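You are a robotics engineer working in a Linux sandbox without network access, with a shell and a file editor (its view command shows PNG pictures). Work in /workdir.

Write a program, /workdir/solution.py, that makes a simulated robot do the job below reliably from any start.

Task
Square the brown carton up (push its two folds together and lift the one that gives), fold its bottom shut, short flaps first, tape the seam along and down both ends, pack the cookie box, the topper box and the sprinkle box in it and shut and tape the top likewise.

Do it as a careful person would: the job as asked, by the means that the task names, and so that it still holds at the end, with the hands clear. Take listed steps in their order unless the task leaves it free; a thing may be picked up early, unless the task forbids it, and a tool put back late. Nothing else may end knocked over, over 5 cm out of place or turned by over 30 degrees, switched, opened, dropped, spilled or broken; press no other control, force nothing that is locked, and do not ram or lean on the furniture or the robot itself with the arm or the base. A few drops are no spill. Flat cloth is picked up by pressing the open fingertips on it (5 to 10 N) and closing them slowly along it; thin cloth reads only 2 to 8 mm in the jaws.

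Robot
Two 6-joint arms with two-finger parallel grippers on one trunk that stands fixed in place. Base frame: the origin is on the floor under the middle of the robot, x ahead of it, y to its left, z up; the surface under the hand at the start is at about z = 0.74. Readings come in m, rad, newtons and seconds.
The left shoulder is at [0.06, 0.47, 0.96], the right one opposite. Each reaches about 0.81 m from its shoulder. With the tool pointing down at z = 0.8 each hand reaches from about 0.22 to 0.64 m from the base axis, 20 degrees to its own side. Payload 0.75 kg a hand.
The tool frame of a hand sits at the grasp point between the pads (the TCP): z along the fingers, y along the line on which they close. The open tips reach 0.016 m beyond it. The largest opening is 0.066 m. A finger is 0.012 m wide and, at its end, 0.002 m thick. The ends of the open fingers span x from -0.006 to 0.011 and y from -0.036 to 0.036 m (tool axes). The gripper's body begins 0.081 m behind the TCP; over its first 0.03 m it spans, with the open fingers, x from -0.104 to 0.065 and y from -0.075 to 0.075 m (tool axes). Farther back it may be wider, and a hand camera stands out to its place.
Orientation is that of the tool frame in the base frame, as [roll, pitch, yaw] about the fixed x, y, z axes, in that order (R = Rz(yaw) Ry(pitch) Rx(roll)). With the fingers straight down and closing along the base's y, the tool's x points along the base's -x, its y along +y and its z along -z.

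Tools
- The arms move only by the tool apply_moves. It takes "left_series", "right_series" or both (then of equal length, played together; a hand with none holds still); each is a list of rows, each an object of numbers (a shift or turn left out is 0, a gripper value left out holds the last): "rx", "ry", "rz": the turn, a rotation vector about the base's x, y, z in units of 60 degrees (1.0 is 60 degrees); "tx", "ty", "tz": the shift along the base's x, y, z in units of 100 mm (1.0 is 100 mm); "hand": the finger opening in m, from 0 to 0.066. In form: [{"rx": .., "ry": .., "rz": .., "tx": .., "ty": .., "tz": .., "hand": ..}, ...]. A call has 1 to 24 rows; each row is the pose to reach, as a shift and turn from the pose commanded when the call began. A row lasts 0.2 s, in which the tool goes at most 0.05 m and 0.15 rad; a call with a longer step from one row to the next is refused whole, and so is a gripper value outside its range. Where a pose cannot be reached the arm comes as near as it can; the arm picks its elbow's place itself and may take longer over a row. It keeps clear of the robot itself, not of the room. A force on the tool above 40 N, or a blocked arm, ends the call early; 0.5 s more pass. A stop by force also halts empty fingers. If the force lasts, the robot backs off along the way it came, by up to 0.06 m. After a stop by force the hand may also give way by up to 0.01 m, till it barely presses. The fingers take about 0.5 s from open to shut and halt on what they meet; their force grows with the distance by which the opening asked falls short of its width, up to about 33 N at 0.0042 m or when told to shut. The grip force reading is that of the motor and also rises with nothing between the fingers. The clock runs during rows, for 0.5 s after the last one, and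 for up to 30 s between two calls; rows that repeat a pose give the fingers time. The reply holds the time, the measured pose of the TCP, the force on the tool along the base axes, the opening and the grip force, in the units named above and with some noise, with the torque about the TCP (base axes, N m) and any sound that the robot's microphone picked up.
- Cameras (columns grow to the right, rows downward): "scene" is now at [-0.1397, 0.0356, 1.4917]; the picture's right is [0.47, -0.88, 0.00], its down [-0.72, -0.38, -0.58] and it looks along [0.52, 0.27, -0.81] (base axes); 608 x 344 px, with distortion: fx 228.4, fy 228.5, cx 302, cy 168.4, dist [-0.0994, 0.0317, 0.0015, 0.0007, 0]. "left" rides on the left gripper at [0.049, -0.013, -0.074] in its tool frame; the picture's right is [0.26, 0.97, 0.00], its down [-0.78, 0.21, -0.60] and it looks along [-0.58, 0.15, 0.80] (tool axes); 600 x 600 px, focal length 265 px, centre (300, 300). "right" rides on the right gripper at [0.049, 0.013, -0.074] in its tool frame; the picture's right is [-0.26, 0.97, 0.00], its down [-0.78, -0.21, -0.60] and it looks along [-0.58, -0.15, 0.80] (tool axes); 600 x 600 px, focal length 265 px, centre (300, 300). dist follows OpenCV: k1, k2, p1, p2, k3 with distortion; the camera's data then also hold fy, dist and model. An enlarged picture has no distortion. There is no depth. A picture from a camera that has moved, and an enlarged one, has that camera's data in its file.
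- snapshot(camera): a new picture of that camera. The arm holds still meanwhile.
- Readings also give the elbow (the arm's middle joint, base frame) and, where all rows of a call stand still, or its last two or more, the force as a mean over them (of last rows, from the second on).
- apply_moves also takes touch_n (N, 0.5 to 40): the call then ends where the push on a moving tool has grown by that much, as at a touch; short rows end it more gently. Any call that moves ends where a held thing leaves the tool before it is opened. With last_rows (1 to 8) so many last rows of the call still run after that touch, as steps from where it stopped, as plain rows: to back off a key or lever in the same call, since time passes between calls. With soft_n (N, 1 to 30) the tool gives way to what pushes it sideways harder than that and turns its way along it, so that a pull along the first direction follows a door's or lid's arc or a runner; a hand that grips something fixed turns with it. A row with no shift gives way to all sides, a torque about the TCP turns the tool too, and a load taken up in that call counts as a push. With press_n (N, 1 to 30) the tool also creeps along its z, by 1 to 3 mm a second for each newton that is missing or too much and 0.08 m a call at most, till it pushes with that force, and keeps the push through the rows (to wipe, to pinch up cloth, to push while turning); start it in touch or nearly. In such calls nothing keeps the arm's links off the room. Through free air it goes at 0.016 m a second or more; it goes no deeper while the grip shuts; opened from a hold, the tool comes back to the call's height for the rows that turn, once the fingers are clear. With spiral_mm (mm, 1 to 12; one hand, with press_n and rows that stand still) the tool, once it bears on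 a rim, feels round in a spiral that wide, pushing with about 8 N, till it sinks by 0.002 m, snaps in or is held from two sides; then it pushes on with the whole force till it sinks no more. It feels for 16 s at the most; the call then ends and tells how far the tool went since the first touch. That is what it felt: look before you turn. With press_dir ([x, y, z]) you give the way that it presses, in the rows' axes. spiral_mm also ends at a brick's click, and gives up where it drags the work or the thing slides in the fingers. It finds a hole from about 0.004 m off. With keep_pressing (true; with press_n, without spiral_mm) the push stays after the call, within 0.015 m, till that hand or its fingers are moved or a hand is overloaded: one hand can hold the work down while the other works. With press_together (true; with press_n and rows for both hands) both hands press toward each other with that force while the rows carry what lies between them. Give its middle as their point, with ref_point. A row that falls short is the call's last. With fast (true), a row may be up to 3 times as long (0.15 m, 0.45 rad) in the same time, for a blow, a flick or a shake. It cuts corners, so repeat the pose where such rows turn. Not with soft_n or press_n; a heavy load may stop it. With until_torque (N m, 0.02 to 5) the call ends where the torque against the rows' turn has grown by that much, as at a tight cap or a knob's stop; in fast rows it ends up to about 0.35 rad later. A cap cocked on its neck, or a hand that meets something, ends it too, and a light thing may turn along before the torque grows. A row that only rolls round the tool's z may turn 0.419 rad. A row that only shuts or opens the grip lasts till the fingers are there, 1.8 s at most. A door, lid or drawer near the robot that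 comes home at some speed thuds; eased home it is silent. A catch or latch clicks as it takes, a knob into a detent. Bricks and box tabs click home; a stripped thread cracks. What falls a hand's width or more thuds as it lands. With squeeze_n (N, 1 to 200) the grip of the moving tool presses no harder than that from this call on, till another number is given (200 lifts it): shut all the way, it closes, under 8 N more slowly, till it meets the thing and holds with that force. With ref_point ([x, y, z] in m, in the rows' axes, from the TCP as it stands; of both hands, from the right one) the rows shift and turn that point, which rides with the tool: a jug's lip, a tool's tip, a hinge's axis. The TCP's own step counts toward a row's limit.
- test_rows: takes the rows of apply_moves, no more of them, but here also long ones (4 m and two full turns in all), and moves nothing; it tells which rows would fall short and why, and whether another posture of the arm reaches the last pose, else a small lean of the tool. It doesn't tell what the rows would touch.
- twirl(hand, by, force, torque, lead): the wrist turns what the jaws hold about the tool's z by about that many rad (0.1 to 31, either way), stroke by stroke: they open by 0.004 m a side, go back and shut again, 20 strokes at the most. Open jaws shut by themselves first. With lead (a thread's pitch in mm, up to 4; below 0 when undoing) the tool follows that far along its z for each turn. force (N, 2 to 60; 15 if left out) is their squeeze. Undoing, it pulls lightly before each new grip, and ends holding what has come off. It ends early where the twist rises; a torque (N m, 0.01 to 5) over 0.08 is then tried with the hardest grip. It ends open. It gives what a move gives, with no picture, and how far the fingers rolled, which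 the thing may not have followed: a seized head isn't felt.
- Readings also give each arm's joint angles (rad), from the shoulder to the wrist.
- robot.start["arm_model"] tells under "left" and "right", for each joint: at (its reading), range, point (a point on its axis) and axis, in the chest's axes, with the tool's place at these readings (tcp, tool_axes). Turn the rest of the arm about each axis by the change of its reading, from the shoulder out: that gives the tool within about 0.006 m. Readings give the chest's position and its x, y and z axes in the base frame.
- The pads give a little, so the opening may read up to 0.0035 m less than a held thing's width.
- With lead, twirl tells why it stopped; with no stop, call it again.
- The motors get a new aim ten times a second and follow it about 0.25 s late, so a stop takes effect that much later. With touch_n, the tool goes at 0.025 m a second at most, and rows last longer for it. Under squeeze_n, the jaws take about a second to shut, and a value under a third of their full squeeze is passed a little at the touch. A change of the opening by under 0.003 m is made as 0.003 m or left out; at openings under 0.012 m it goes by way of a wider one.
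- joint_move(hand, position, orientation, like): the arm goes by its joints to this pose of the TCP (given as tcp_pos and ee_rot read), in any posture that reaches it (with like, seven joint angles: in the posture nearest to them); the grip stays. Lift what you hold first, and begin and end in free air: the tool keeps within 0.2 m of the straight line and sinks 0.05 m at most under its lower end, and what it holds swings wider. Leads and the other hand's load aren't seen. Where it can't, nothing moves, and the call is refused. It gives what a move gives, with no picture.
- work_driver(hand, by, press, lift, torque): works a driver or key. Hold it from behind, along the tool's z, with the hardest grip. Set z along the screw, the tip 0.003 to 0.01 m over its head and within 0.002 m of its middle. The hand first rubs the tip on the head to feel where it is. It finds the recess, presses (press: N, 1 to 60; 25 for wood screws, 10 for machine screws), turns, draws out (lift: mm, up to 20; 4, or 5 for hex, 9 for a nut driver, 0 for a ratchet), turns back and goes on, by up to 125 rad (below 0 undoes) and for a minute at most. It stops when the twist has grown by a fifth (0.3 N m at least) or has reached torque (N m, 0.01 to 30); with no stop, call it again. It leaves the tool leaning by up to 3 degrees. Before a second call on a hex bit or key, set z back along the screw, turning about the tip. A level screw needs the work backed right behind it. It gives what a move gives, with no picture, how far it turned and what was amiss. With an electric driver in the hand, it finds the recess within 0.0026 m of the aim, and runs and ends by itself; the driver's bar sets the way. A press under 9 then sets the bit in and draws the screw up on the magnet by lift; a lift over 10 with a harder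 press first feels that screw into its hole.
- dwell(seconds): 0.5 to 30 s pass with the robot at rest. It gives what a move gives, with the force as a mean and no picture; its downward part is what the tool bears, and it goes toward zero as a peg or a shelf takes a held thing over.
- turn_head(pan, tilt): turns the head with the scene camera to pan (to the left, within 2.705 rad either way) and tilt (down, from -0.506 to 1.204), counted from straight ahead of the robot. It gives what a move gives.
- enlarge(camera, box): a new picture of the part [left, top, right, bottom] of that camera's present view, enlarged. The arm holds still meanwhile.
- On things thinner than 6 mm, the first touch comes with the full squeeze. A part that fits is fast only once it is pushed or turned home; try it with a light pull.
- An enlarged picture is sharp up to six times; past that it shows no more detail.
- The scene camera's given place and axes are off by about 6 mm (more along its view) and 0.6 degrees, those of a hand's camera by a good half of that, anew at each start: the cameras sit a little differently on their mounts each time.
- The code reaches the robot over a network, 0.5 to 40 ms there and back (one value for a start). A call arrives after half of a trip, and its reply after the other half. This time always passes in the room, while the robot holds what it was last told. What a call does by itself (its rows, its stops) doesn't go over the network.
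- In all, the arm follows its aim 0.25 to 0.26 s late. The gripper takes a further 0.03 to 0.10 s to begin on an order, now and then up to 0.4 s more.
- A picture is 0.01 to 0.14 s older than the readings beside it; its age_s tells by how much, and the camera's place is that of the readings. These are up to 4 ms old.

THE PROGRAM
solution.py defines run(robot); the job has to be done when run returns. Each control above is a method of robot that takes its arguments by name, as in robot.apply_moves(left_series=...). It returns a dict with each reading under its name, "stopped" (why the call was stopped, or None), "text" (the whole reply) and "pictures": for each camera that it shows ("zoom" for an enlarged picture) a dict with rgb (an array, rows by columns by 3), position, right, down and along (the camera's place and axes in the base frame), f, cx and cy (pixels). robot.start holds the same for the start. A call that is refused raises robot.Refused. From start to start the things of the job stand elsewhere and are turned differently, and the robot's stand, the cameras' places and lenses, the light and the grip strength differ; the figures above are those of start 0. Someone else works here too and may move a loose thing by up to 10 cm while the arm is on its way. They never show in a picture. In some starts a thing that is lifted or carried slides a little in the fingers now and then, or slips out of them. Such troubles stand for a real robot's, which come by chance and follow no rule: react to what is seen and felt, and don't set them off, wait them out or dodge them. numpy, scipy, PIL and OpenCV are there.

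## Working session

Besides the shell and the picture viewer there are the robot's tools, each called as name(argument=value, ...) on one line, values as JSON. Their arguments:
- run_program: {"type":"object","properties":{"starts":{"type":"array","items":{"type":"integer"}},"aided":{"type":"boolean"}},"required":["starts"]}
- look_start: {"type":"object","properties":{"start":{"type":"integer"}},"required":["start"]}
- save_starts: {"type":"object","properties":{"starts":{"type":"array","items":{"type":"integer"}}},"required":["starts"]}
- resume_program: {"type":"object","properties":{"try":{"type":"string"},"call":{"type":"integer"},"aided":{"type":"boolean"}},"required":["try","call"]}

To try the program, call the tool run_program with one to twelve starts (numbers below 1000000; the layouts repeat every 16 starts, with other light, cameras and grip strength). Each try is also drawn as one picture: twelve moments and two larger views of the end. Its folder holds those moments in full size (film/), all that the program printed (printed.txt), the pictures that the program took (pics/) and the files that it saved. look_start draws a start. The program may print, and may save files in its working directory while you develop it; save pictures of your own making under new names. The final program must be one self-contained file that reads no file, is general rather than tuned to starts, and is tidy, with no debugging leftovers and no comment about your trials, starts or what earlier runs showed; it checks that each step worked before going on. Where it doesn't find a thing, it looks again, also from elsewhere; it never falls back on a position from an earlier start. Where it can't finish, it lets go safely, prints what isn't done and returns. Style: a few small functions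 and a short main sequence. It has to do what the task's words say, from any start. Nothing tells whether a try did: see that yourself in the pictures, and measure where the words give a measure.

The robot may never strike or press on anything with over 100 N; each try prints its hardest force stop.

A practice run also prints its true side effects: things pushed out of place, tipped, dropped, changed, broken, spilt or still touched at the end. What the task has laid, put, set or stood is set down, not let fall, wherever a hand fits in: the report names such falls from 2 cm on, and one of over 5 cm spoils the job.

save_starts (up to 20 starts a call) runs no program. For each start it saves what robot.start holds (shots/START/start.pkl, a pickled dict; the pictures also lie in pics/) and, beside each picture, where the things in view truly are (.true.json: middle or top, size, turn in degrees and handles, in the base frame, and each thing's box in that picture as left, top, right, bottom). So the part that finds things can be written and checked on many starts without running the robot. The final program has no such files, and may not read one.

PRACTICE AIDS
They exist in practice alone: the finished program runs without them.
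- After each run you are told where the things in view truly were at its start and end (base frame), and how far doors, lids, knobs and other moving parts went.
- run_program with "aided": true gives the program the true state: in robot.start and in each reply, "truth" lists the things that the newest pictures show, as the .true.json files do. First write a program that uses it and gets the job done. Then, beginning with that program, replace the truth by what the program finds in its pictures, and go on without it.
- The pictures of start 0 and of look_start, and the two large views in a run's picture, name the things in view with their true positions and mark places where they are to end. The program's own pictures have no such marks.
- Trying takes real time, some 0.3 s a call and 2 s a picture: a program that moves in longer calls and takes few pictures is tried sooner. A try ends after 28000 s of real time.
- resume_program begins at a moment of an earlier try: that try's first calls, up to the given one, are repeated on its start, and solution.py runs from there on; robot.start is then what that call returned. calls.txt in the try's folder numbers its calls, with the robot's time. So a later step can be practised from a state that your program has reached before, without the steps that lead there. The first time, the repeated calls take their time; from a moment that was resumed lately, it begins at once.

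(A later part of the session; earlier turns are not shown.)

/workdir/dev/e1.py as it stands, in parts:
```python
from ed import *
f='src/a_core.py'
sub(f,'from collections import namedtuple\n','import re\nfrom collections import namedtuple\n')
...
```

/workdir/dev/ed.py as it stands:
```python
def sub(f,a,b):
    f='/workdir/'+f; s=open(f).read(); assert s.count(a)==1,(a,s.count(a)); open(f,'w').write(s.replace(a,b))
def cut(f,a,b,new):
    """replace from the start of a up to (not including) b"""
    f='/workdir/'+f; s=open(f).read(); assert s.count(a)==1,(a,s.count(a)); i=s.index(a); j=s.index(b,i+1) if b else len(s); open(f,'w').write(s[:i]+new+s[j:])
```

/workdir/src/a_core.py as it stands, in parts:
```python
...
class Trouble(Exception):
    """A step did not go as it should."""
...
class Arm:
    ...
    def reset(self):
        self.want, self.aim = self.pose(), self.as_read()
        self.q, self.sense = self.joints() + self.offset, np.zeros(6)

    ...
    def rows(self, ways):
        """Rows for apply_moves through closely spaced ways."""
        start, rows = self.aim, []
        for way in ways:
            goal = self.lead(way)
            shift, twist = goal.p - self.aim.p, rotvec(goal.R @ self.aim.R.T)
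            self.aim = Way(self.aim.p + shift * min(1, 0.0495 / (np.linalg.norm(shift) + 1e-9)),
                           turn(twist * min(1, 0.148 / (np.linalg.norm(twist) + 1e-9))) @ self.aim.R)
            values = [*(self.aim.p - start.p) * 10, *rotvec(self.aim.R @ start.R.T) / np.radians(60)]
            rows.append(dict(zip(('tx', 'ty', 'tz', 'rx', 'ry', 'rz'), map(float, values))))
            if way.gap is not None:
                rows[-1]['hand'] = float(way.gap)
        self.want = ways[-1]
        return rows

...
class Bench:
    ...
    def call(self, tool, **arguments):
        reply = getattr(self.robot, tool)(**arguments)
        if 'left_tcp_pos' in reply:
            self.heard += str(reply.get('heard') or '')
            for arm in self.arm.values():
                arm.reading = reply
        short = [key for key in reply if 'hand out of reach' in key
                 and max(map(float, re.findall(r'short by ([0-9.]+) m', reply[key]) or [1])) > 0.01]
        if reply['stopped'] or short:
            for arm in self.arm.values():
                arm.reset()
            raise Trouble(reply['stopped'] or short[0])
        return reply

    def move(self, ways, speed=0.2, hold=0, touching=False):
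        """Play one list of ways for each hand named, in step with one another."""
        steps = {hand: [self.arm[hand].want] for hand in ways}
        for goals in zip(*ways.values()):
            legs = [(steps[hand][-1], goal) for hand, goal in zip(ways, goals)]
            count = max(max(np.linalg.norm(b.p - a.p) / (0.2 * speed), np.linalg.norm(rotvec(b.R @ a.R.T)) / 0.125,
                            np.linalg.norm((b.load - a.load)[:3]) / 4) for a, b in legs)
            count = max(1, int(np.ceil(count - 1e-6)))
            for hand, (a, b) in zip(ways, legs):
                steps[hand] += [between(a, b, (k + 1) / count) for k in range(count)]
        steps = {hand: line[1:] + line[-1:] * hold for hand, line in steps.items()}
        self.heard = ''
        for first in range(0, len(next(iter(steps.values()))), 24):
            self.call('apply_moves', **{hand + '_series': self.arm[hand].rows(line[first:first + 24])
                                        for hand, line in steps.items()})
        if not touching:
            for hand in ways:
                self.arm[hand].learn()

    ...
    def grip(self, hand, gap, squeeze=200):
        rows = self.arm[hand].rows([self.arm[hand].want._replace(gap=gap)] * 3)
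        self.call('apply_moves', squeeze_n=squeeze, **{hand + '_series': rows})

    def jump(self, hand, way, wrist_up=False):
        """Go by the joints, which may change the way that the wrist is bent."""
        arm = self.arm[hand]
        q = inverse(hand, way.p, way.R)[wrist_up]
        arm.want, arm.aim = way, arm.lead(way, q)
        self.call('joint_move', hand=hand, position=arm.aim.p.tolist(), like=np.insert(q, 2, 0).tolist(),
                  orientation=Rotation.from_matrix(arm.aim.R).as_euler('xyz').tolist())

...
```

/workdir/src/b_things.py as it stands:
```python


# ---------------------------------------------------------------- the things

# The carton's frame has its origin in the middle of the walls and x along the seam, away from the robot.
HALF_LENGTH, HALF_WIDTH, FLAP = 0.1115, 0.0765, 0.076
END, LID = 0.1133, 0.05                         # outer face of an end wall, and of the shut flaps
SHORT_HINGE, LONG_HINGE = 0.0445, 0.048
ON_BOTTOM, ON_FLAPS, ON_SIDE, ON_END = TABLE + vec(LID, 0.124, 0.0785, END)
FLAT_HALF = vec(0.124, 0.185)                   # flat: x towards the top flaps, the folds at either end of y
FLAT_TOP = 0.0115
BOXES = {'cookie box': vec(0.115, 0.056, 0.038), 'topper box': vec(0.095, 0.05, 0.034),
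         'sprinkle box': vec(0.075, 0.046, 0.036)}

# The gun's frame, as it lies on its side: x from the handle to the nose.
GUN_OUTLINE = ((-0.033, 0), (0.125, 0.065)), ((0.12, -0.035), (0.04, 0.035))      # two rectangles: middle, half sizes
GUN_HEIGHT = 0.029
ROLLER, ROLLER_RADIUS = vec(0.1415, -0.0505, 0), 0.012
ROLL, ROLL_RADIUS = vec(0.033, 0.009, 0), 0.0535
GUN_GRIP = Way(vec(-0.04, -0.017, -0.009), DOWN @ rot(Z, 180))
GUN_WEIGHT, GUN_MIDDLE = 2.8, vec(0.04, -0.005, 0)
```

```bash
cd /workdir; sed -n '/== stand/,$p' runs/061_start24/log.txt | cut -c1-190 | head -50; echo; sed -n '/== gun /,$p' runs/061_start26/log.txt | cut -c1-220 | head -20; grep -h "left shut\|tucked: \(Bw\|lb\|Bb\)" runs/06[01]*/log.txt | cut -c1-150
```

```text
== stand call 55 t=86 rt=233
 see[56] carton tube [426 164] 0 skew2 fl-0,0 q0.99 err[-2 -1]0.3
[56 86s] tube: Bw92 lw88 c=[427 164 819] y-125 t90 
[59 93s] pinched: Bw90 lb1 lw90 rw90 c=[429 166 819] y-49 t90 l[-3 2 0]w3 r[-3 -2 -1]w3 
  ?? 60 left wrist 0.596 [0.388 0.112 0.981]
  ?? 60 right wrist 0.596 [ 0.388 -0.112  0.981]
[60 97s] swung: Bw91 lb1 lw89 rw89 c=[371 1 874] y-90 t1 l[3 0 3]w3 r[1 -1 3]w3 
  ?? 61 left wrist 0.594 [0.388 0.112 0.975]
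  ?? 61 right wrist 0.594 [ 0.388 -0.112  0.975]
  ?? 62 left wrist 0.592 [0.388 0.112 0.969]
  ?? 62 right wrist 0.592 [ 0.388 -0.112  0.969]
  ?? 63 left wrist 0.585 [0.385 0.112 0.989]
  ?? 63 right wrist 0.585 [ 0.385 -0.112  0.989]
== tuck call 64 t=102 rt=280
 see[65] carton open [371 -2] -90 skew1 fl0,0 q0.98 err[-2 -2]0.3
[65 102s] open: lw90 rb-1 rw90 c=[373 0 864] y-90 t0 
[68 117s] tucked: Bt-2 Bw91 ft3 lb156 lw89 rb155 rw89 c=[370 -1 864] y-90 t0 l[4 3 0]w0 r[3 -4 0]w0 
== swing call 70 t=122 rt=338
 see[71] carton tucked [370 -3] -90 skew1 fl1,-2 q0.98 err[-2 -2]-0.2
[71 122s] tucked: lb94 lw89 rb94 rw89 c=[372 -1 864] y-90 t0 
  ?? 72 right wrist 0.592 [ 0.294 -0.003  1.04 ]
 see[78] carton tucked [395 8] -27 skew5 fl-0,-2 q0.93 err[-5 -1]0.7
[78 134s] tucked: Bw93 lb94 lw87 c=[399 9 864] y-27 t0 
== shut_bottom call 78 t=134 rt=370
 see[79] carton tucked [396 9] -27 skew5 fl1,-3 q0.93 err[-3 0]0.1
[79 134s] tucked: Bw93 lb94 lw87 c=[399 9 864] y-27 t0 
[83 144s] left shut: Bb7 Bt-3 Bw93 fb7 ft6 lb94 lw87 rb94 rw87 c=[394 1 864] y-27 t0 l[-26 -26 3]w0 r[3 5 -2]w4 
[87 151s] right shut: Bb7 Bw93 fb84 ft6 lb109 lw87 rb93 rw87 c=[362 -57 864] y-18 t0 l[7 -6 19]w0 r[7 6 24]w0 
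[88 154s] slid: Bb7 Bw88 fb78 ft4 lb101 lw92 rb93 rw92 c=[432 -90 864] y-17 t0 l[6 -6 19]w0 r[3 3 17]w0 
[92 160s] held: Bb7 Bw89 fb43 ft1 lb94 lw91 rb93 rw91 c=[430 -98 864] y-17 t0 l[5 -4 10]w60 
== gun call 92 t=160 rt=444
 see[93] carton bottom shut [427 -98] -16 skew-1 fl-0,-0 q0.81 err[-3 0]1.3
[93 160s] bottom shut: Bb7 Bw89 fb43 ft1 lb94 lw91 rb93 rw91 c=[430 -98 864] y-17 t0 l[5 -4 10]w60 
[100 170s] gun gripped: Bb7 Bw89 fb43 ft1 lb94 lw91 c=[430 -98 864] y-17 t0 l[5 -4 12]w60 r[0 1 1]w23 
[101 173s] reared: Bb7 Bw89 fb43 ft1 lb94 lw91 rb93 rw91 c=[430 -98 864] y-17 t0 l[5 -5 12]w60 r[0 0 2]w22 
== far call 102 t=176 rt=486
 see[109] roller err[-9 -7] -5 0 q0.77
[109] felt top [85 62 -35] true[71 -103 53] cant[-16 -1] lag[-2 1 -3] sh[0 -45 -5] Tq0.43 w21.9 c[2 45 0]15 g[-48 -1 -8] 
  ?? 111 right wrist 0.588 [ 0.682 -0.16   1.06 ]
  !! 111 None {'right hand out of reach, approached as far as the arm can': 'row 9 (row 9: joint 2 at its end (1 is at the shoulder); short by 0.009 m and 0.017 rad)'}
  ?? 112 right wrist 0.628 [ 0.734 -0.175  0.946]
  ?? 113 right wrist 0.621 [ 0.726 -0.173  0.946]
  ?? 114 right wrist 0.596 [ 0.699 -0.165  0.946]
  !! 114 stopped in row 2 (right hand): the force on the tool passed its limit at 40 N (the readings are from after the stop); th {}
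FAILED far Trouble('stopped in row 2 (right hand): the force on the tool passed its limit at 40 N (the readings are from after the stop); the commanded pose is now the measured one') ['far:1
[114 190s] fail: Bb7 Bw93 fb43 lb94 lw87 rb93 rw87 c=[446 -27 864] y10 t0 l[0 0 0]w60 r[0 0 0]w22 

== gun call 104 t=185 rt=545
 see[105] carton bottom shut [379 12] -25 skew2 fl0,-0 q0.99 err[-2 5]0.7
[105 185s] bottom shut: Bb90 Bw88 fb90 ft1 lb94 lw92 rb94 c=[380 7 864] y-26 t0 l[-4 -2 0]w61 
[112 195s] gun gripped: Bb90 Bw88 fb90 ft1 lb94 lw92 rb94 c=[380 7 865] y-26 t0 l[-3 -2 -1]w60 r[0 0 0]w23 
[113 198s] reared: Bb90 Bw88 fb90 ft1 lb94 lw92 rb94 rw92 c=[380 7 865] y-26 t0 l[-3 -2 -1]w60 r[0 3 4]w22 
== far call 114 t=201 rt=588
 see[120] roller err[-7 -2] 1 -2 q0.73
[120] felt top [85 62 -35] true[87 -46 63] cant[1 0] lag[-1 2 -2] sh[0 -45 7] Tq0.58 w21.9 c[1 -4 0]-1 g[-50 -2 -11] 
[126] roll [125 2 -52] true[123 7 5] cant[2 0] lag[2 0 -5] sh[-3 7 7] Tq-0.75 w21.9 c[0 -5 0]-1 rip g[-52 -1 -12] 
[127] roll [125 35 -52] true[123 6 29] cant[2 1] lag[3 2 0] sh[-5 7 7] Tq-0.94 w22.3 c[0 -5 0]-1 rip g[-51 1 -11] 
[128] far top [125 50 -49] true[122 3 38] cant[2 1] lag[2 5 5] sh[-8 7 7] Tq-0.79 w22.3 c[0 -5 0]-1 rip g[-51 2 -11] 
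[129] far top [125 62 -49] true[122 3 48] cant[2 2] lag[2 4 4] sh[-10 7 7] Tq-0.96 w22.6 c[0 -5 0]-1 g[-51 2 -10] 
[130] far top [125 74 -49] true[82 13 73] cant[6 1] lag[39 -7 -8] sh[-11 7 7] Tq-0.15 w22.6 c[1 -5 0]-1 rip g[-51 2 -11] 
== along call 131 t=221 rt=659
 see[137] roller err[-3 4] -1 2 q0.71
[137] felt top [85 62 0] true[83 15 63] cant[1 -2] lag[1 2 -3] sh[-8 7 8] Tq0.19 w21.9 c[1 -5 0]-1 g[-46 -1 -11] 
[139] roll [85 62 0] true[89 -2 62] cant[1 0] lag[-4 2 1] sh[-6 -7 8] Tq0.32 w21.9 c[0 -5 0]-1 g[-47 -1 -11] 
[140] roll [99 62 0] true[94 1 62] cant[1 0] lag[-1 -2 0] sh[-11 -7 7] Tq0.36 w21.7 c[0 -5 0]-1 rip g[-47 0 -10] 
[141] roll [65 62 0] true[68 -5 62] cant[0 0] lag[-9 4 0] sh[-11 -7 7] Tq0.13 w21.7 c[0 -5 0]-1 rip g[-47 -1 -9] 
[142] roll [30 62 0] true[34 -5 63] cant[0 0] lag[-8 4 0] sh[-11 -7 7] Tq0.16 w21.7 c[0 -5 0]-1 rip g[-47 -1 -10] 
[68 120s] tucked: Bb-2 Bt-2 Bw92 fb-1 ft3 lb156 lt1 lw88 rb155 rw88 c=[340 1 864] y-87 t0 l[4 4 0]w0 r[3 -5 -2]w0 
[71 124s] tucked: lb94 lt1 lw88 rb94 rw88 c=[342 0 864] y-87 t0 
[78 137s] tucked: Bb-1 Bw93 lb94 lw87 c=[373 11 864] y-27 t0 
[79 137s] tucked: Bb-1 Bw93 lb94 lw87 c=[373 11 864] y-27 t0 
[83 147s] left shut: Bb90 Bw91 lb94 lt1 lw89 rb94 rw89 c=[372 11 864] y-28 t0 l[-2 -2 2]w0 r[0 1 0]w2 
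[258 437s] far tucked: Bb90 Bt-55 Bw88 fb90 ft-48 lb90 lt150 lw92 rb90 rt99 rw92 c=[383 -3 790] y-28 t0 l[1 1 2]w0 r[2 -7 -4]w0 
[77 131s] tucked: lb94 lt1 lw89 rb94 rw89 c=[342 -3 864] y-91 t0 
[84 143s] tucked: Bw93 lb94 lw87 c=[379 6 864] y-27 t0 
[85 143s] tucked: Bw93 lb94 lw87 c=[379 6 864] y-27 t0 
[89 153s] left shut: Bb90 Bw91 ft1 lb94 lt1 lw89 rb94 rw89 c=[378 9 864] y-27 t0 l[1 -2 1]w0 r[-1 -1 -1]w2 
[77 132s] tucked: lb94 lt1 lw88 rb94 rw88 c=[342 2 864] y-90 t0 
[84 145s] tucked: Bw93 fb-1 lb94 lw87 c=[374 15 864] y-27 t0 
[85 145s] tucked: Bw93 fb-1 lb94 lw87 c=[374 15 864] y-27 t0 
[89 155s] left shut: Bb90 Bt1 Bw90 lb94 lt1 lw90 rb94 rw90 c=[372 17 864] y-27 t0 l[-1 -2 2]w0 r[-1 1 1]w2 
[77 132s] tucked: lb94 lw89 rb94 rw89 c=[327 -4 864] y-88 t0 
[84 145s] tucked: Bw93 fb-2 lb94 lw87 c=[363 16 864] y-28 t0 
[85 145s] tucked: Bw93 fb-2 lb94 lw87 c=[363 16 864] y-28 t0 
[89 155s] left shut: Bb90 Bt2 Bw92 fb-1 ft-2 lb94 lw88 rb94 rw88 c=[363 21 864] y-28 t0 l[-1 -2 2]w0 r[-2 -1 -7]w2 
[107 190s] tucked: lb94 lw89 rb93 rw89 c=[373 -1 864] y-89 t0 
[114 203s] tucked: Bw93 lb94 lw87 c=[397 12 864] y-27 t0 
[115 203s] tucked: Bw93 lb94 lw87 c=[397 12 864] y-27 t0 
[119 213s] left shut: Bb90 Bw92 ft2 lb94 lw88 rb93 rw88 c=[394 13 864] y-25 t0 l[-6 -4 0]w0 r[2 0 -5]w2 
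[71 121s] tucked: lb94 lw89 rb94 rw89 c=[347 3 864] y-88 t0 
[78 134s] tucked: Bw93 lb94 lw87 c=[376 11 864] y-27 t0 
[79 134s] tucked: Bw93 lb94 lw87 c=[376 11 864] y-27 t0 
[83 143s] left shut: Bb90 Bw92 lb93 lw88 rb94 rw88 c=[375 12 864] y-27 t0 l[-5 -3 0]w0 r[-1 -1 0]w2 
[71 122s] tucked: lb94 lw89 rb94 rw89 c=[372 -1 864] y-90 t0 
[78 134s] tucked: Bw93 lb94 lw87 c=[399 9 864] y-27 t0 
[79 134s] tucked: Bw93 lb94 lw87 c=[399 9 864] y-27 t0 
[83 144s] left shut: Bb7 Bt-3 Bw93 fb7 ft6 lb94 lw87 rb94 rw87 c=[394 1 864] y-27 t0 l[-26 -26 3]w0 r[3 5 -2]w4 
[71 120s] tucked: lb93 lw89 rb93 rw89 c=[349 -2 864] y-88 t0 
[78 133s] tucked: Bw93 lb93 lw87 c=[375 12 864] y-27 t0 
[79 133s] tucked: Bw93 lb93 lw87 c=[375 12 864] y-27 t0 
[83 143s] left shut: Bb90 Bw91 fb1 ft1 lb93 lw89 rb93 rw89 c=[372 11 864] y-27 t0 l[-4 -2 1]w0 r[1 1 3]w2 
[260 433s] far tucked: Bb90 Bt-54 Bw90 fb90 ft-50 lb90 lt151 lw90 rb90 rt99 rw90 c=[371 10 790] y-18 t0 l[2 2 0]w0 r[3 -9 -2]w0 
[266 448s] left shut: Bb90 Bt90 Bw90 fb90 ft90 lb90 lt91 lw90 rb90 rt90 rw90 c=[373 13 790] y-18 t0 l[-3 -1 0]w0 r[-2 -4 -2]w0 
[83 146s] tucked: lb94 lw88 rb94 rw88 c=[344 -9 864] y-89 t0 
[90 158s] tucked: Bw93 lb94 lw87 c=[377 8 864] y-26 t0 
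[91 158s] tucked: Bw93 lb94 lw87 c=[377 8 864] y-26 t0 
[95 169s] left shut: Bb90 Bt1 Bw92 lb94 lw88 rb94 rw88 c=[376 11 864] y-25 t0 l[-3 -1 1]w0 r[1 0 -3]w2 
[266 448s] far tucked: Bb90 Bt-55 Bw88 fb90 ft-48 lb90 lt150 lw92 rb90 rt99 rw92 c=[368 9 790] y-17 t0 l[1 0 2]w0 r[4 -7 -3]w0 
[272 462s] left shut: Bb90 Bt90 Bw88 fb90 ft90 lb90 lt90 lw92 rb90 rt90 rw92 c=[369 10 790] y-17 t0 l[-1 0 1]w0 r[0 -2 -1]w0 
[71 122s] tucked: lb94 lw88 rb93 rw88 c=[342 -3 864] y-91 t0 
[78 134s] tucked: Bw93 fb-1 lb94 lw87 c=[373 8 864] y-29 t0 
[79 134s] tucked: Bw93 fb-1 lb94 lw87 c=[373 8 864] y-29 t0 
[83 144s] left shut: Bb90 Bt1 Bw92 lb94 lw88 rb93 rw88 c=[373 9 864] y-29 t0 l[-6 -4 -2]w0 r[-2 0 -5]w2 
[253 419s] far tucked: Bb90 Bt-55 Bw88 fb90 ft-49 lb90 lt149 lw92 rb90 rt99 rw92 c=[369 17 790] y-21 t0 l[2 2 0]w0 r[-3 -5 -8]w0 
[259 434s] left shut: Bb90 Bt90 Bw88 fb90 ft90 lb90 lt90 lw92 rb90 rt90 rw92 c=[369 17 790] y-21 t0 l[-1 0 -2]w0 r[-1 -1 3]w0 
[77 134s] tucked: lb94 lw88 rb94 rw88 c=[344 -7 864] y-89 t0 
[84 148s] tucked: Bw93 lb94 lw87 c=[374 8 864] y-29 t0 
[85 148s] tucked: Bw93 lb94 lw87 c=[374 8 864] y-29 t0 
[89 158s] left shut: Bb90 Bt1 Bw92 lb94 lw88 rb94 rw88 c=[374 11 864] y-29 t0 l[-5 -3 1]w0 r[0 -1 -4]w2 
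[259 440s] far tucked: Bb90 Bt-55 Bw88 fb90 ft-49 lb90 lt150 lw92 rb90 rt99 rw92 c=[374 11 790] y-19 t0 l[0 3 2]w0 r[4 -8 2]w0 
[265 455s] left shut: Bb90 Bt90 Bw88 fb90 ft90 lb90 lt91 lw92 rb90 rt90 rw92 c=[375 15 790] y-19 t0 l[-4 0 1]w0 r[-2 -2 0]w0 
```

```bash
cd /workdir; cat dev/sv.py; ls runs/061_start25/see | tr '\n' ' '; python dev/sv.py 3 0.55 1 '061_start25:21[12]*_l' '061_start25:22[89]*_l' '061_start25:25[12]*_r' '061_start28:*sprinkle_[lr]' '061_start31:*cookie_[lr]'
```

```text
import sys,glob,pickle,cv2,numpy as np
from PIL import Image
# sv cols scale gamma pattern... : montage of see/*.pkl pictures
cols,s,g=int(sys.argv[1]),float(sys.argv[2]),float(sys.argv[3]); ims=[]
for p in sys.argv[4:]:
    r,k=p.split(':')
    for f in sorted(glob.glob(f'/workdir/runs/{r}/see/{k}*.pkl')):
        im=pickle.load(open(f,'rb'))['pic']['rgb']; im=((im/255.)**g*255).astype('uint8'); im=cv2.resize(im,(int(608*s),int(608*s*im.shape[0]/im.shape[1])),interpolation=cv2.INTER_AREA)
        cv2.putText(im,f.split('/')[-3][-7:]+' '+f.split('/')[-1][:-4],(2,12),0,.4,(0,0,255)); ims.append(im)
H=max(i.shape[0] for i in ims); ims=[np.pad(i,((0,H-i.shape[0]),(0,0),(0,0))) for i in ims]
while len(ims)%cols: ims.append(ims[0]*0)
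Image.fromarray(np.vstack([np.hstack(ims[i:i+cols]) for i in range(0,len(ims),cols)])).save('/workdir/v/a.png')
002_survey_s.pkl 005_survey_z.pkl 007_survey_z.pkl 009_survey_z.pkl 011_survey_z.pkl 013_survey_z.pkl 015_survey_z.pkl 017_survey_z.pkl 019_survey_l.pkl 020_survey_r.pkl 022_open_z.pkl 028_open_z.pkl 034_open_z.pkl 040_open_z.pkl 056_stand_z.pkl 065_tuck_z.pkl 071_swing_z.pkl 078_swing_z.pkl 079_shut_bottom_z.pkl 093_gun_z.pkl 094_gun_z.pkl 098_gun_z.pkl 108_far_z.pkl 126_along_z.pkl 144_near_z.pkl 166_near_z.pkl 167_near_z.pkl 169_near_r.pkl 171_near_z.pkl 172_flip_z.pkl 183_upright_z.pkl 192_splay_z.pkl 198_cookie_z.pkl 199_cookie_z.pkl 201_cookie_l.pkl 212_cookie_l.pkl 215_topper_z.pkl 216_topper_z.pkl 218_topper_l.pkl 229_topper_l.pkl 232_sprinkle_z.pkl 238_sprinkle_z.pkl 239_sprinkle_z.pkl 241_sprinkle_r.pkl 252_sprinkle_r.pkl 255_shut_top_z.pkl 272_slide_z.pkl 278_slide_z.pkl 279_gun2_z.pkl 280_gun2_z.pkl 284_gun2_z.pkl 295_far2_z.pkl 311_along2_z.pkl 332_near2_z.pkl 355_near2_z.pkl 356_near2_z.pkl 358_near2_r.pkl 360_near2_z.pkl 
```

View /workdir/v/a.png

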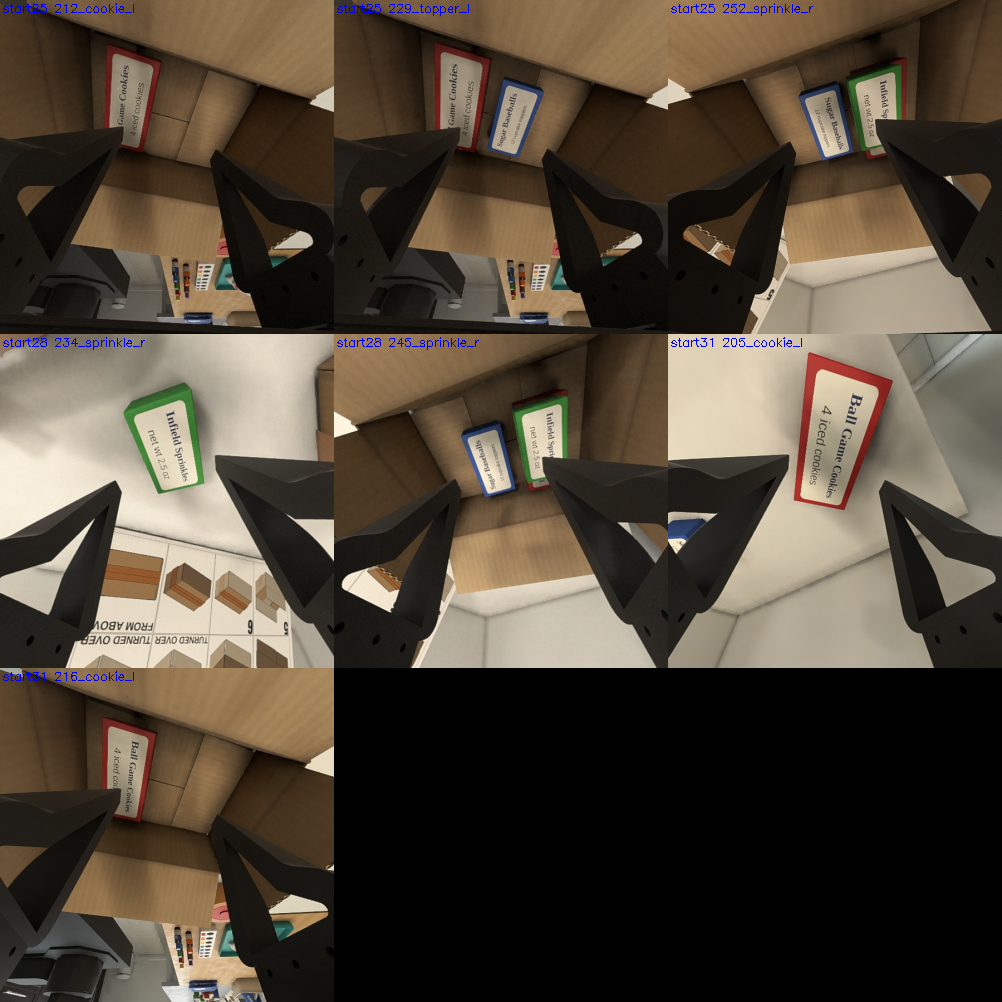

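```bash
cd /workdir/dev; cat vt.py; cat > e3.py <<'EOF'
from ed import *
A='src/a_core.py'
sub(A,"""        start, rows = self.aim, []
        for way in ways:""","""        start, rows, self.aims = self.aim, [], []
        for way in ways:""")
sub(A,"""            values = [*(self.aim.p - start.p) * 10""","""            self.aims.append(self.aim)
            values = [*(self.aim.p - start.p) * 10""")
cut(A,"        short = [key for key in reply","    def move(self",'''        if reply['stopped']:
            for arm in self.arm.values():
                arm.reset()
            raise Trouble(reply['stopped'])
        return reply

    def play(self, steps, **options):
        """Play closely spaced ways for each hand named. A row that falls short ends a call, and the rest then follows."""
        while count := min(24, len(next(iter(steps.values())))):
            reply = self.call('apply_moves', **options,
                              **{hand + '_series': self.arm[hand].rows(line[:count]) for hand, line in steps.items()})
            short = re.findall(r'row (\\d+): .*?short by ([0-9.]+) m', ' '.join(str(reply[key]) for key in reply if 'out of reach' in key))
            if short:
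                count = max(int(row) for row, _ in short)
                for hand in steps:
                    self.arm[hand].aim, self.arm[hand].want = self.arm[hand].aims[count - 1], steps[hand][count - 1]
                if max(float(distance) for _, distance in short) > 0.015:
                    raise Trouble('a hand does not reach its place')
            steps = {hand: line[count:] for hand, line in steps.items()}

''')
cut(A,"        steps = {hand: line[1:] + line[-1:] * hold","        if not touching:","""        self.heard = ''
        self.play({hand: line[1:] + line[-1:] * hold for hand, line in steps.items()})
""")
cut(A,"        rows = self.arm[hand].rows([self.arm[hand].want._replace","    def jump","""        self.play({hand: [self.arm[hand].want._replace(gap=gap)] * 3}, squeeze_n=squeeze)

""")
EOF
python e3.py; grep -h "out of reach" ../runs/*/log.txt | sed 's/.*{//' | cut -c1-230 | sort | uniq | shuf -n 12 --random-source=e1.py
```

```text
import sys,glob,pickle,time,os; sys.path.insert(0,'/workdir/dev')
import numpy as np,cv2,wrap
from PIL import Image
os.chdir('/workdir/v'); m=wrap.build('abcdef'); os.chdir('/workdir')
PAL=np.array([(255,255,255),(150,110,70),(255,150,0),(255,0,0),(0,0,255),(0,200,0),(40,40,40)],'uint8')
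def load(f):
    d=pickle.load(open(f,'rb')); wrap.G.now=d['truth']; return d
def overlay(im,v,parts,col=(0,255,255)):
    for c,k in parts: cv2.polylines(im,[cv2.convexHull((v.pixels(c)*16).round().astype(np.int32))],True,col,1,cv2.LINE_AA,4)
    return im
def montage(ims,cols,s=1):
    ims=[cv2.resize(i,(int(608*s),int(608*s*i.shape[0]/i.shape[1])),interpolation=cv2.INTER_AREA) for i in ims]
    H=max(i.shape[0] for i in ims); ims=[np.pad(i,((0,H-i.shape[0]),(0,0),(0,0))) for i in ims]
    while len(ims)%cols: ims.append(ims[0]*0)
    Image.fromarray(np.vstack([np.hstack(ims[i:i+cols]) for i in range(0,len(ims),cols)])).save('/workdir/v/a.png')
FAILED shut_top Trouble('right hand out of reach, approached as far as the arm can') ['shut_top:1391', 'fold_long_flap:1016', 'go:258', 'move:251']
'right hand out of reach, approached as far as the arm can': "row 9 (row 9: the arm can't take that pose from this posture; short by 0.007 m and 0.017 rad)"}
'left hand out of reach, approached as far as the arm can': "row 6 (row 6: the arm can't take that pose from this posture; short by 0.006 m and 0.0 rad)"}
'right hand out of reach, approached as far as the arm can': "row 6 (row 6: the arm can't take that pose from this posture; short by 0.005 m and 0.0 rad)"}
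Trouble: left hand out of reach, approached as far as the arm can
'right hand out of reach, approached as far as the arm can': 'row 10 (row 10: joint 2 at its end (1 is at the shoulder); short by 0.02 m and 0.035 rad)'}
'left hand out of reach, approached as far as the arm can': "row 3 (row 3: the arm can't take that pose from this posture; short by 0.019 m and 0.017 rad)"}
'left hand out of reach, approached as far as the arm can': "row 6 (row 6: the arm can't take that pose from this posture; short by 0.005 m and 0.0 rad)"}
'left hand out of reach, approached as far as the arm can': "row 6 (row 6: the arm can't take that pose from this posture; short by 0.003 m and 0.0 rad)"}
'right hand out of reach, approached as far as the arm can': 'row 9 (row 9: joint 2 at its end (1 is at the shoulder); short by 0.02 m and 0.035 rad)'}
'left hand out of reach, approached as far as the arm can': "row 6 (row 6: the arm can't take that pose from this posture; short by 0.004 m and 0.0 rad)"}
'left hand out of reach, approached as far as the arm can': "row 6 (row 6: the arm can't take that pose from this posture; short by 0.012 m and 0.017 rad)"}
```

```bash
cd /workdir; cat runs/*/log.txt runs/*/printed.txt 2>/dev/null | grep -h "approached as far" | sed 's/.*approached as far as the arm can//' | sed 's/[0-9.]\+/N/g' | cut -c1-200 | sort | uniq -c | sort -rn | head; sed -n '/== open/,$p' runs/061_start22/log.txt | cut -c1-150 | head -24; sed -n '29,33p' runs/061_start22/calls.txt | cut -c1-300
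```

```text
     25 ': "row N (row N: the arm can't take that pose from this posture; short by N m and N rad)"}
     15 ': 'row N (row N: the arm is stretched; short by N m and N rad)'}
     11 ': 'row N (row N: joint N at its end (N is at the shoulder); short by N m and N rad)'}
      4 ': "row N (row N: the arm would meet the robot's body; short by N m and N rad)"}
      4 
      3 ') ['far:N', 'tape_far_end:N', 'go:N', 'braced:N'] rt N
      3 ') ['far:N', 'tape_far_end:N', 'go:N', 'braced:N']
      2 ': 'row N (row N: the arm would meet the other arm; short by N m and N rad)'}
      2 ': "row N (row N: the arm would meet the robot's bo
      2 ') ['stand_up:N', 'both:N', 'move:N', 'call:N']
== open call 21 t=27 rt=71
 see[22] cookie [732 324]37 q0.87 err[-11 5]-0.2
 see[22] topper [700 152]45 q0.82 err[10 -10]-5.4
 see[22] sprink [645 -191]-37 q0.80 err[-11 -6]4.4
[24 31s] pressed: lw2 c=[453 -6 745] y34 t89 l[-4 1 -11]w0 
  ?? 25 left sing [ 0.173  0.837  1.375  0.147  0.196 -0.176] [0.687 0.355 0.789]
[25 34s] drawn: lw2 c=[453 -6 745] y2 t90 l[-7 4 -11]w0 
  ?? 26 left sing [ 0.063  0.642  1.789  1.76   0.104 -1.874] [0.614 0.415 0.789]
 see[28] cookie [626 414]35 q0.87 err[-12 3]-1.1
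 see[28] topper [700 152]45 q0.82 err[10 -10]-5.4
 see[28] sprink [645 -191]-37 q0.80 err[-11 -6]4.4
[30 42s] pressed: Bw178 lw2 c=[453 -6 747] y10 t90 l[-6 3 -11]w0 
  ?? 31 left sing [ 0.456  1.001  1.109  0.026  0.194 -0.03 ] [0.68  0.165 0.784]
  !! 31 None {'left hand out of reach, approached as far as the arm can': "row 6 (row 6: the arm can't take that pose from this posture; short by 0.00
[31 44s] drawn: Bw178 lw2 c=[453 -6 747] y10 t90 l[-131 110 12]w0 
  ?? 32 left sing [ 0.28   0.21   2.201  2.199  0.168 -2.329] [0.502 0.315 0.884]
 see[34] cookie [626 414]35 q0.87 err[-12 3]-1.1
 see[34] topper [581 349]24 q0.00 err[85 208]-25.5
 see[34] topper [699 153]47 q0.81 err[11 -8]-3.3
 see[34] sprink [645 -191]-37 q0.80 err[-11 -6]4.4
[36 53s] pressed: Bw178 lw2 c=[453 -6 747] y10 t90 l[-5 5 -15]w0 
  ?? 37 left sing [ 0.454  1.004  1.117  0.028  0.182 -0.032] [0.679 0.167 0.78 ]
  !! 37 None {'left hand out of reach, approached as far as the arm can': "row 6 (row 6: the arm can't take that pose from this posture; short by 0.00
[37 55s] drawn: Bw178 lw2 c=[453 -6 747] y10 t90 l[-130 108 13]w0 
29 41.5 s apply_moves
30 42.4 s apply_moves
31 44.2 s apply_moves
32 46.1 s apply_moves
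33 48.2 s joint_move
```

```bash
cd /workdir; cat dev/w1.py; NUM=1 python dev/w1.py '06[01]_*' | cut -c1-220; grep -A3 "!! .*left\b\|FAILED" runs/061_start26/log.txt | cut -c1-260 | tail -8
```

```text
# rectified views of the walls from the inspection pictures: w1.py run...
import sys,glob,pickle,cv2,numpy as np,os
sys.path.insert(0,'/workdir/dev'); import wrap; os.chdir('/tmp'); m=wrap.build('abcdefg'); os.chdir('/workdir')
from PIL import Image
rows=[]
for pat in sys.argv[1:]:
  for r in sorted(glob.glob('runs/'+pat)):
    for f in sorted(glob.glob(r+'/see/*near*_r.pkl')+glob.glob(r+'/see/*tape*_r.pkl')):
        n=int(os.path.basename(f)[:3]); g=glob.glob(r+'/see/%03d_*_z.pkl'%(n-2))
        if not g: continue
        d=pickle.load(open(f,'rb')); z=pickle.load(open(g[0],'rb')); c=m.Spot(*d['at']['carton'])
        a=m.Arm('right',d['read']); a.offset=d['off']['right']; read,true=a.as_read(),a.pose(); R=true.R@read.R.T; p=d['pic']
        vr=m.View({**p,'position':true.p+R@(p['position']-read.p),**{k:R@p[k] for k in('right','down','along')}},d['mount']['right']); vz=m.View(z['pic'],z['mount']['scene'])
        if os.environ.get('NUM'):
            for nm,v,e in(('near',vz,-1),('far',vr,1)):
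                lane=e*m.END*m.X+np.array([-.03,-.02,.02,.028,.036])[:,None]*m.Z
                def band(img,*bs):
                    ys=np.concatenate([np.linspace(*b,8) for b in bs]); return np.median(v.sample(img,c.c+(lane[:,None]+ys[:,None]*m.Y)@c.R.T),1)
                print(r[-2:],n,nm,*[np.round(100*(band(i,(-.016,.016))-band(i,(-.06,-.038),(.038,.06)))).astype(int) for i in(v.tint[...,0],v.tint[...,1],v.light)])
        ys=np.arange(-.085,.085,.001); out=[]
        for v,P in((vz,[(-m.END,0,h) for h in np.arange(-.055,.05,.001)]),(vz,[(x,0,m.LID) for x in np.arange(-.113,.113,.001)]),(vr,[(m.END,0,h) for h in np.arange(.05,-.055,-.001)])):
            pts=c.c+(np.array(P)[None]+ys[::-1,None,None]*m.Y)@c.R.T; im=v.sample(v.picture['rgb'],pts); im=im/np.median(im[20:40].reshape(-1,3),0)*(170,150,120)
            t=v.sample(v.tint@m.unit(m.TINTS[m.TAPE]-m.TINTS[m.CARD]),pts); im=np.clip((im-im.mean(-1,keepdims=True))*1.6+im.mean(-1,keepdims=True),0,255)
            out+=[im,np.full((170,2,3),255)]
        im=np.hstack(out).astype('uint8').copy(); im[:8,55]=im[:8,385]=255; cv2.putText(im,r[-7:]+' %d'%n,(112,12),0,.4,(0,0,255)); rows.append(np.pad(im,((0,2),(0,0),(0,0))))
while len(rows)%3: rows.append(rows[0]*0)
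Image.fromarray(np.vstack([np.hstack(rows[i:i+3]) for i in range(0,len(rows),3)])).save('v/a.png')
  !! 293 stopped in row 9 (right hand): the held thing left the tool; the commanded pose is now the measured one {}
FAILED gun2 Trouble('stopped in row 9 (right hand): the held thing left the tool; the commanded pose is now the measured one') ['g:11', 'fetch_gun:1113', 'go:258', 'move:251']
[293 496s] fail: Bb90 Bt88 Bw88 fb90 ft88 lb90 lt90 rb90 rt90 rw92 c=[508 -69 790] y-41 t0 l[0 0 0]w60 r[0 0 0]w0 Traceback (most recent call last):
  File "/workdir/dev/w1.py", line 13, in <module>
    vr=m.View({**p,'position':true.p+R@(p['position']-read.p),**{k:R@p[k] for k in('right','down','along')}},d['mount']['right']); vz=m.View(z['pic'],z['mount']['scene'])
                                                                                                             ~~~~~~~~~~^^^^^^^^^
IndexError: only integers, slices (`:`), ellipsis (`...`), numpy.newaxis (`None`) and integer or boolean arrays are valid indices
```

```bash
cd /workdir; NUM=1 python dev/w1.py '061_*' | cut -c1-220
```

```text
25 169 near [14  1  4  4  6] [-21  -1   7   6   5] [-94 -10  15  11  10]
25 169 far [ 0  0 10 10 11] [ 1  0 -3 -4 -4] [4 3 4 3 1]
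25 358 near [10 10 10 11 11] [-3 -4 -7 -6 -7] [6 5 5 3 3]
25 358 far [24  9 10 11 11] [-27  -2  -4  -5  -6] [-37   7   4   3   0]
26 180 near [10  0 12 14 13] [-18  -3 -17 -14 -15] [-84  -7   4   2   3]
26 180 far [ 0  0 12 13 12] [  0  -1  -8  -9 -11] [ 1  1  0 -2 -2]
28 168 near [10  0  9  9  9] [-17   0  -5  -7  -4] [-77  -4   5   1   0]
28 168 far [ 0  0  9 10 11] [-1 -1 -4 -6 -6] [-3  2  2 -2 -4]
28 352 near [ 8  9 10  9 10] [ 0 -1 -2 -2 -3] [8 6 4 2 1]
28 352 far [21 10 12 12 13] [-23  -5  -7  -8  -9] [-31   4   2   0  -2]
31 173 near [ 8  1 11 12 11] [-16  -1  -6  -8  -8] [-68  -5   5   5   4]
31 173 far [ 0  0 13 12 13] [  0   0 -10 -11 -11] [ 3  1  0  0 -3]
```

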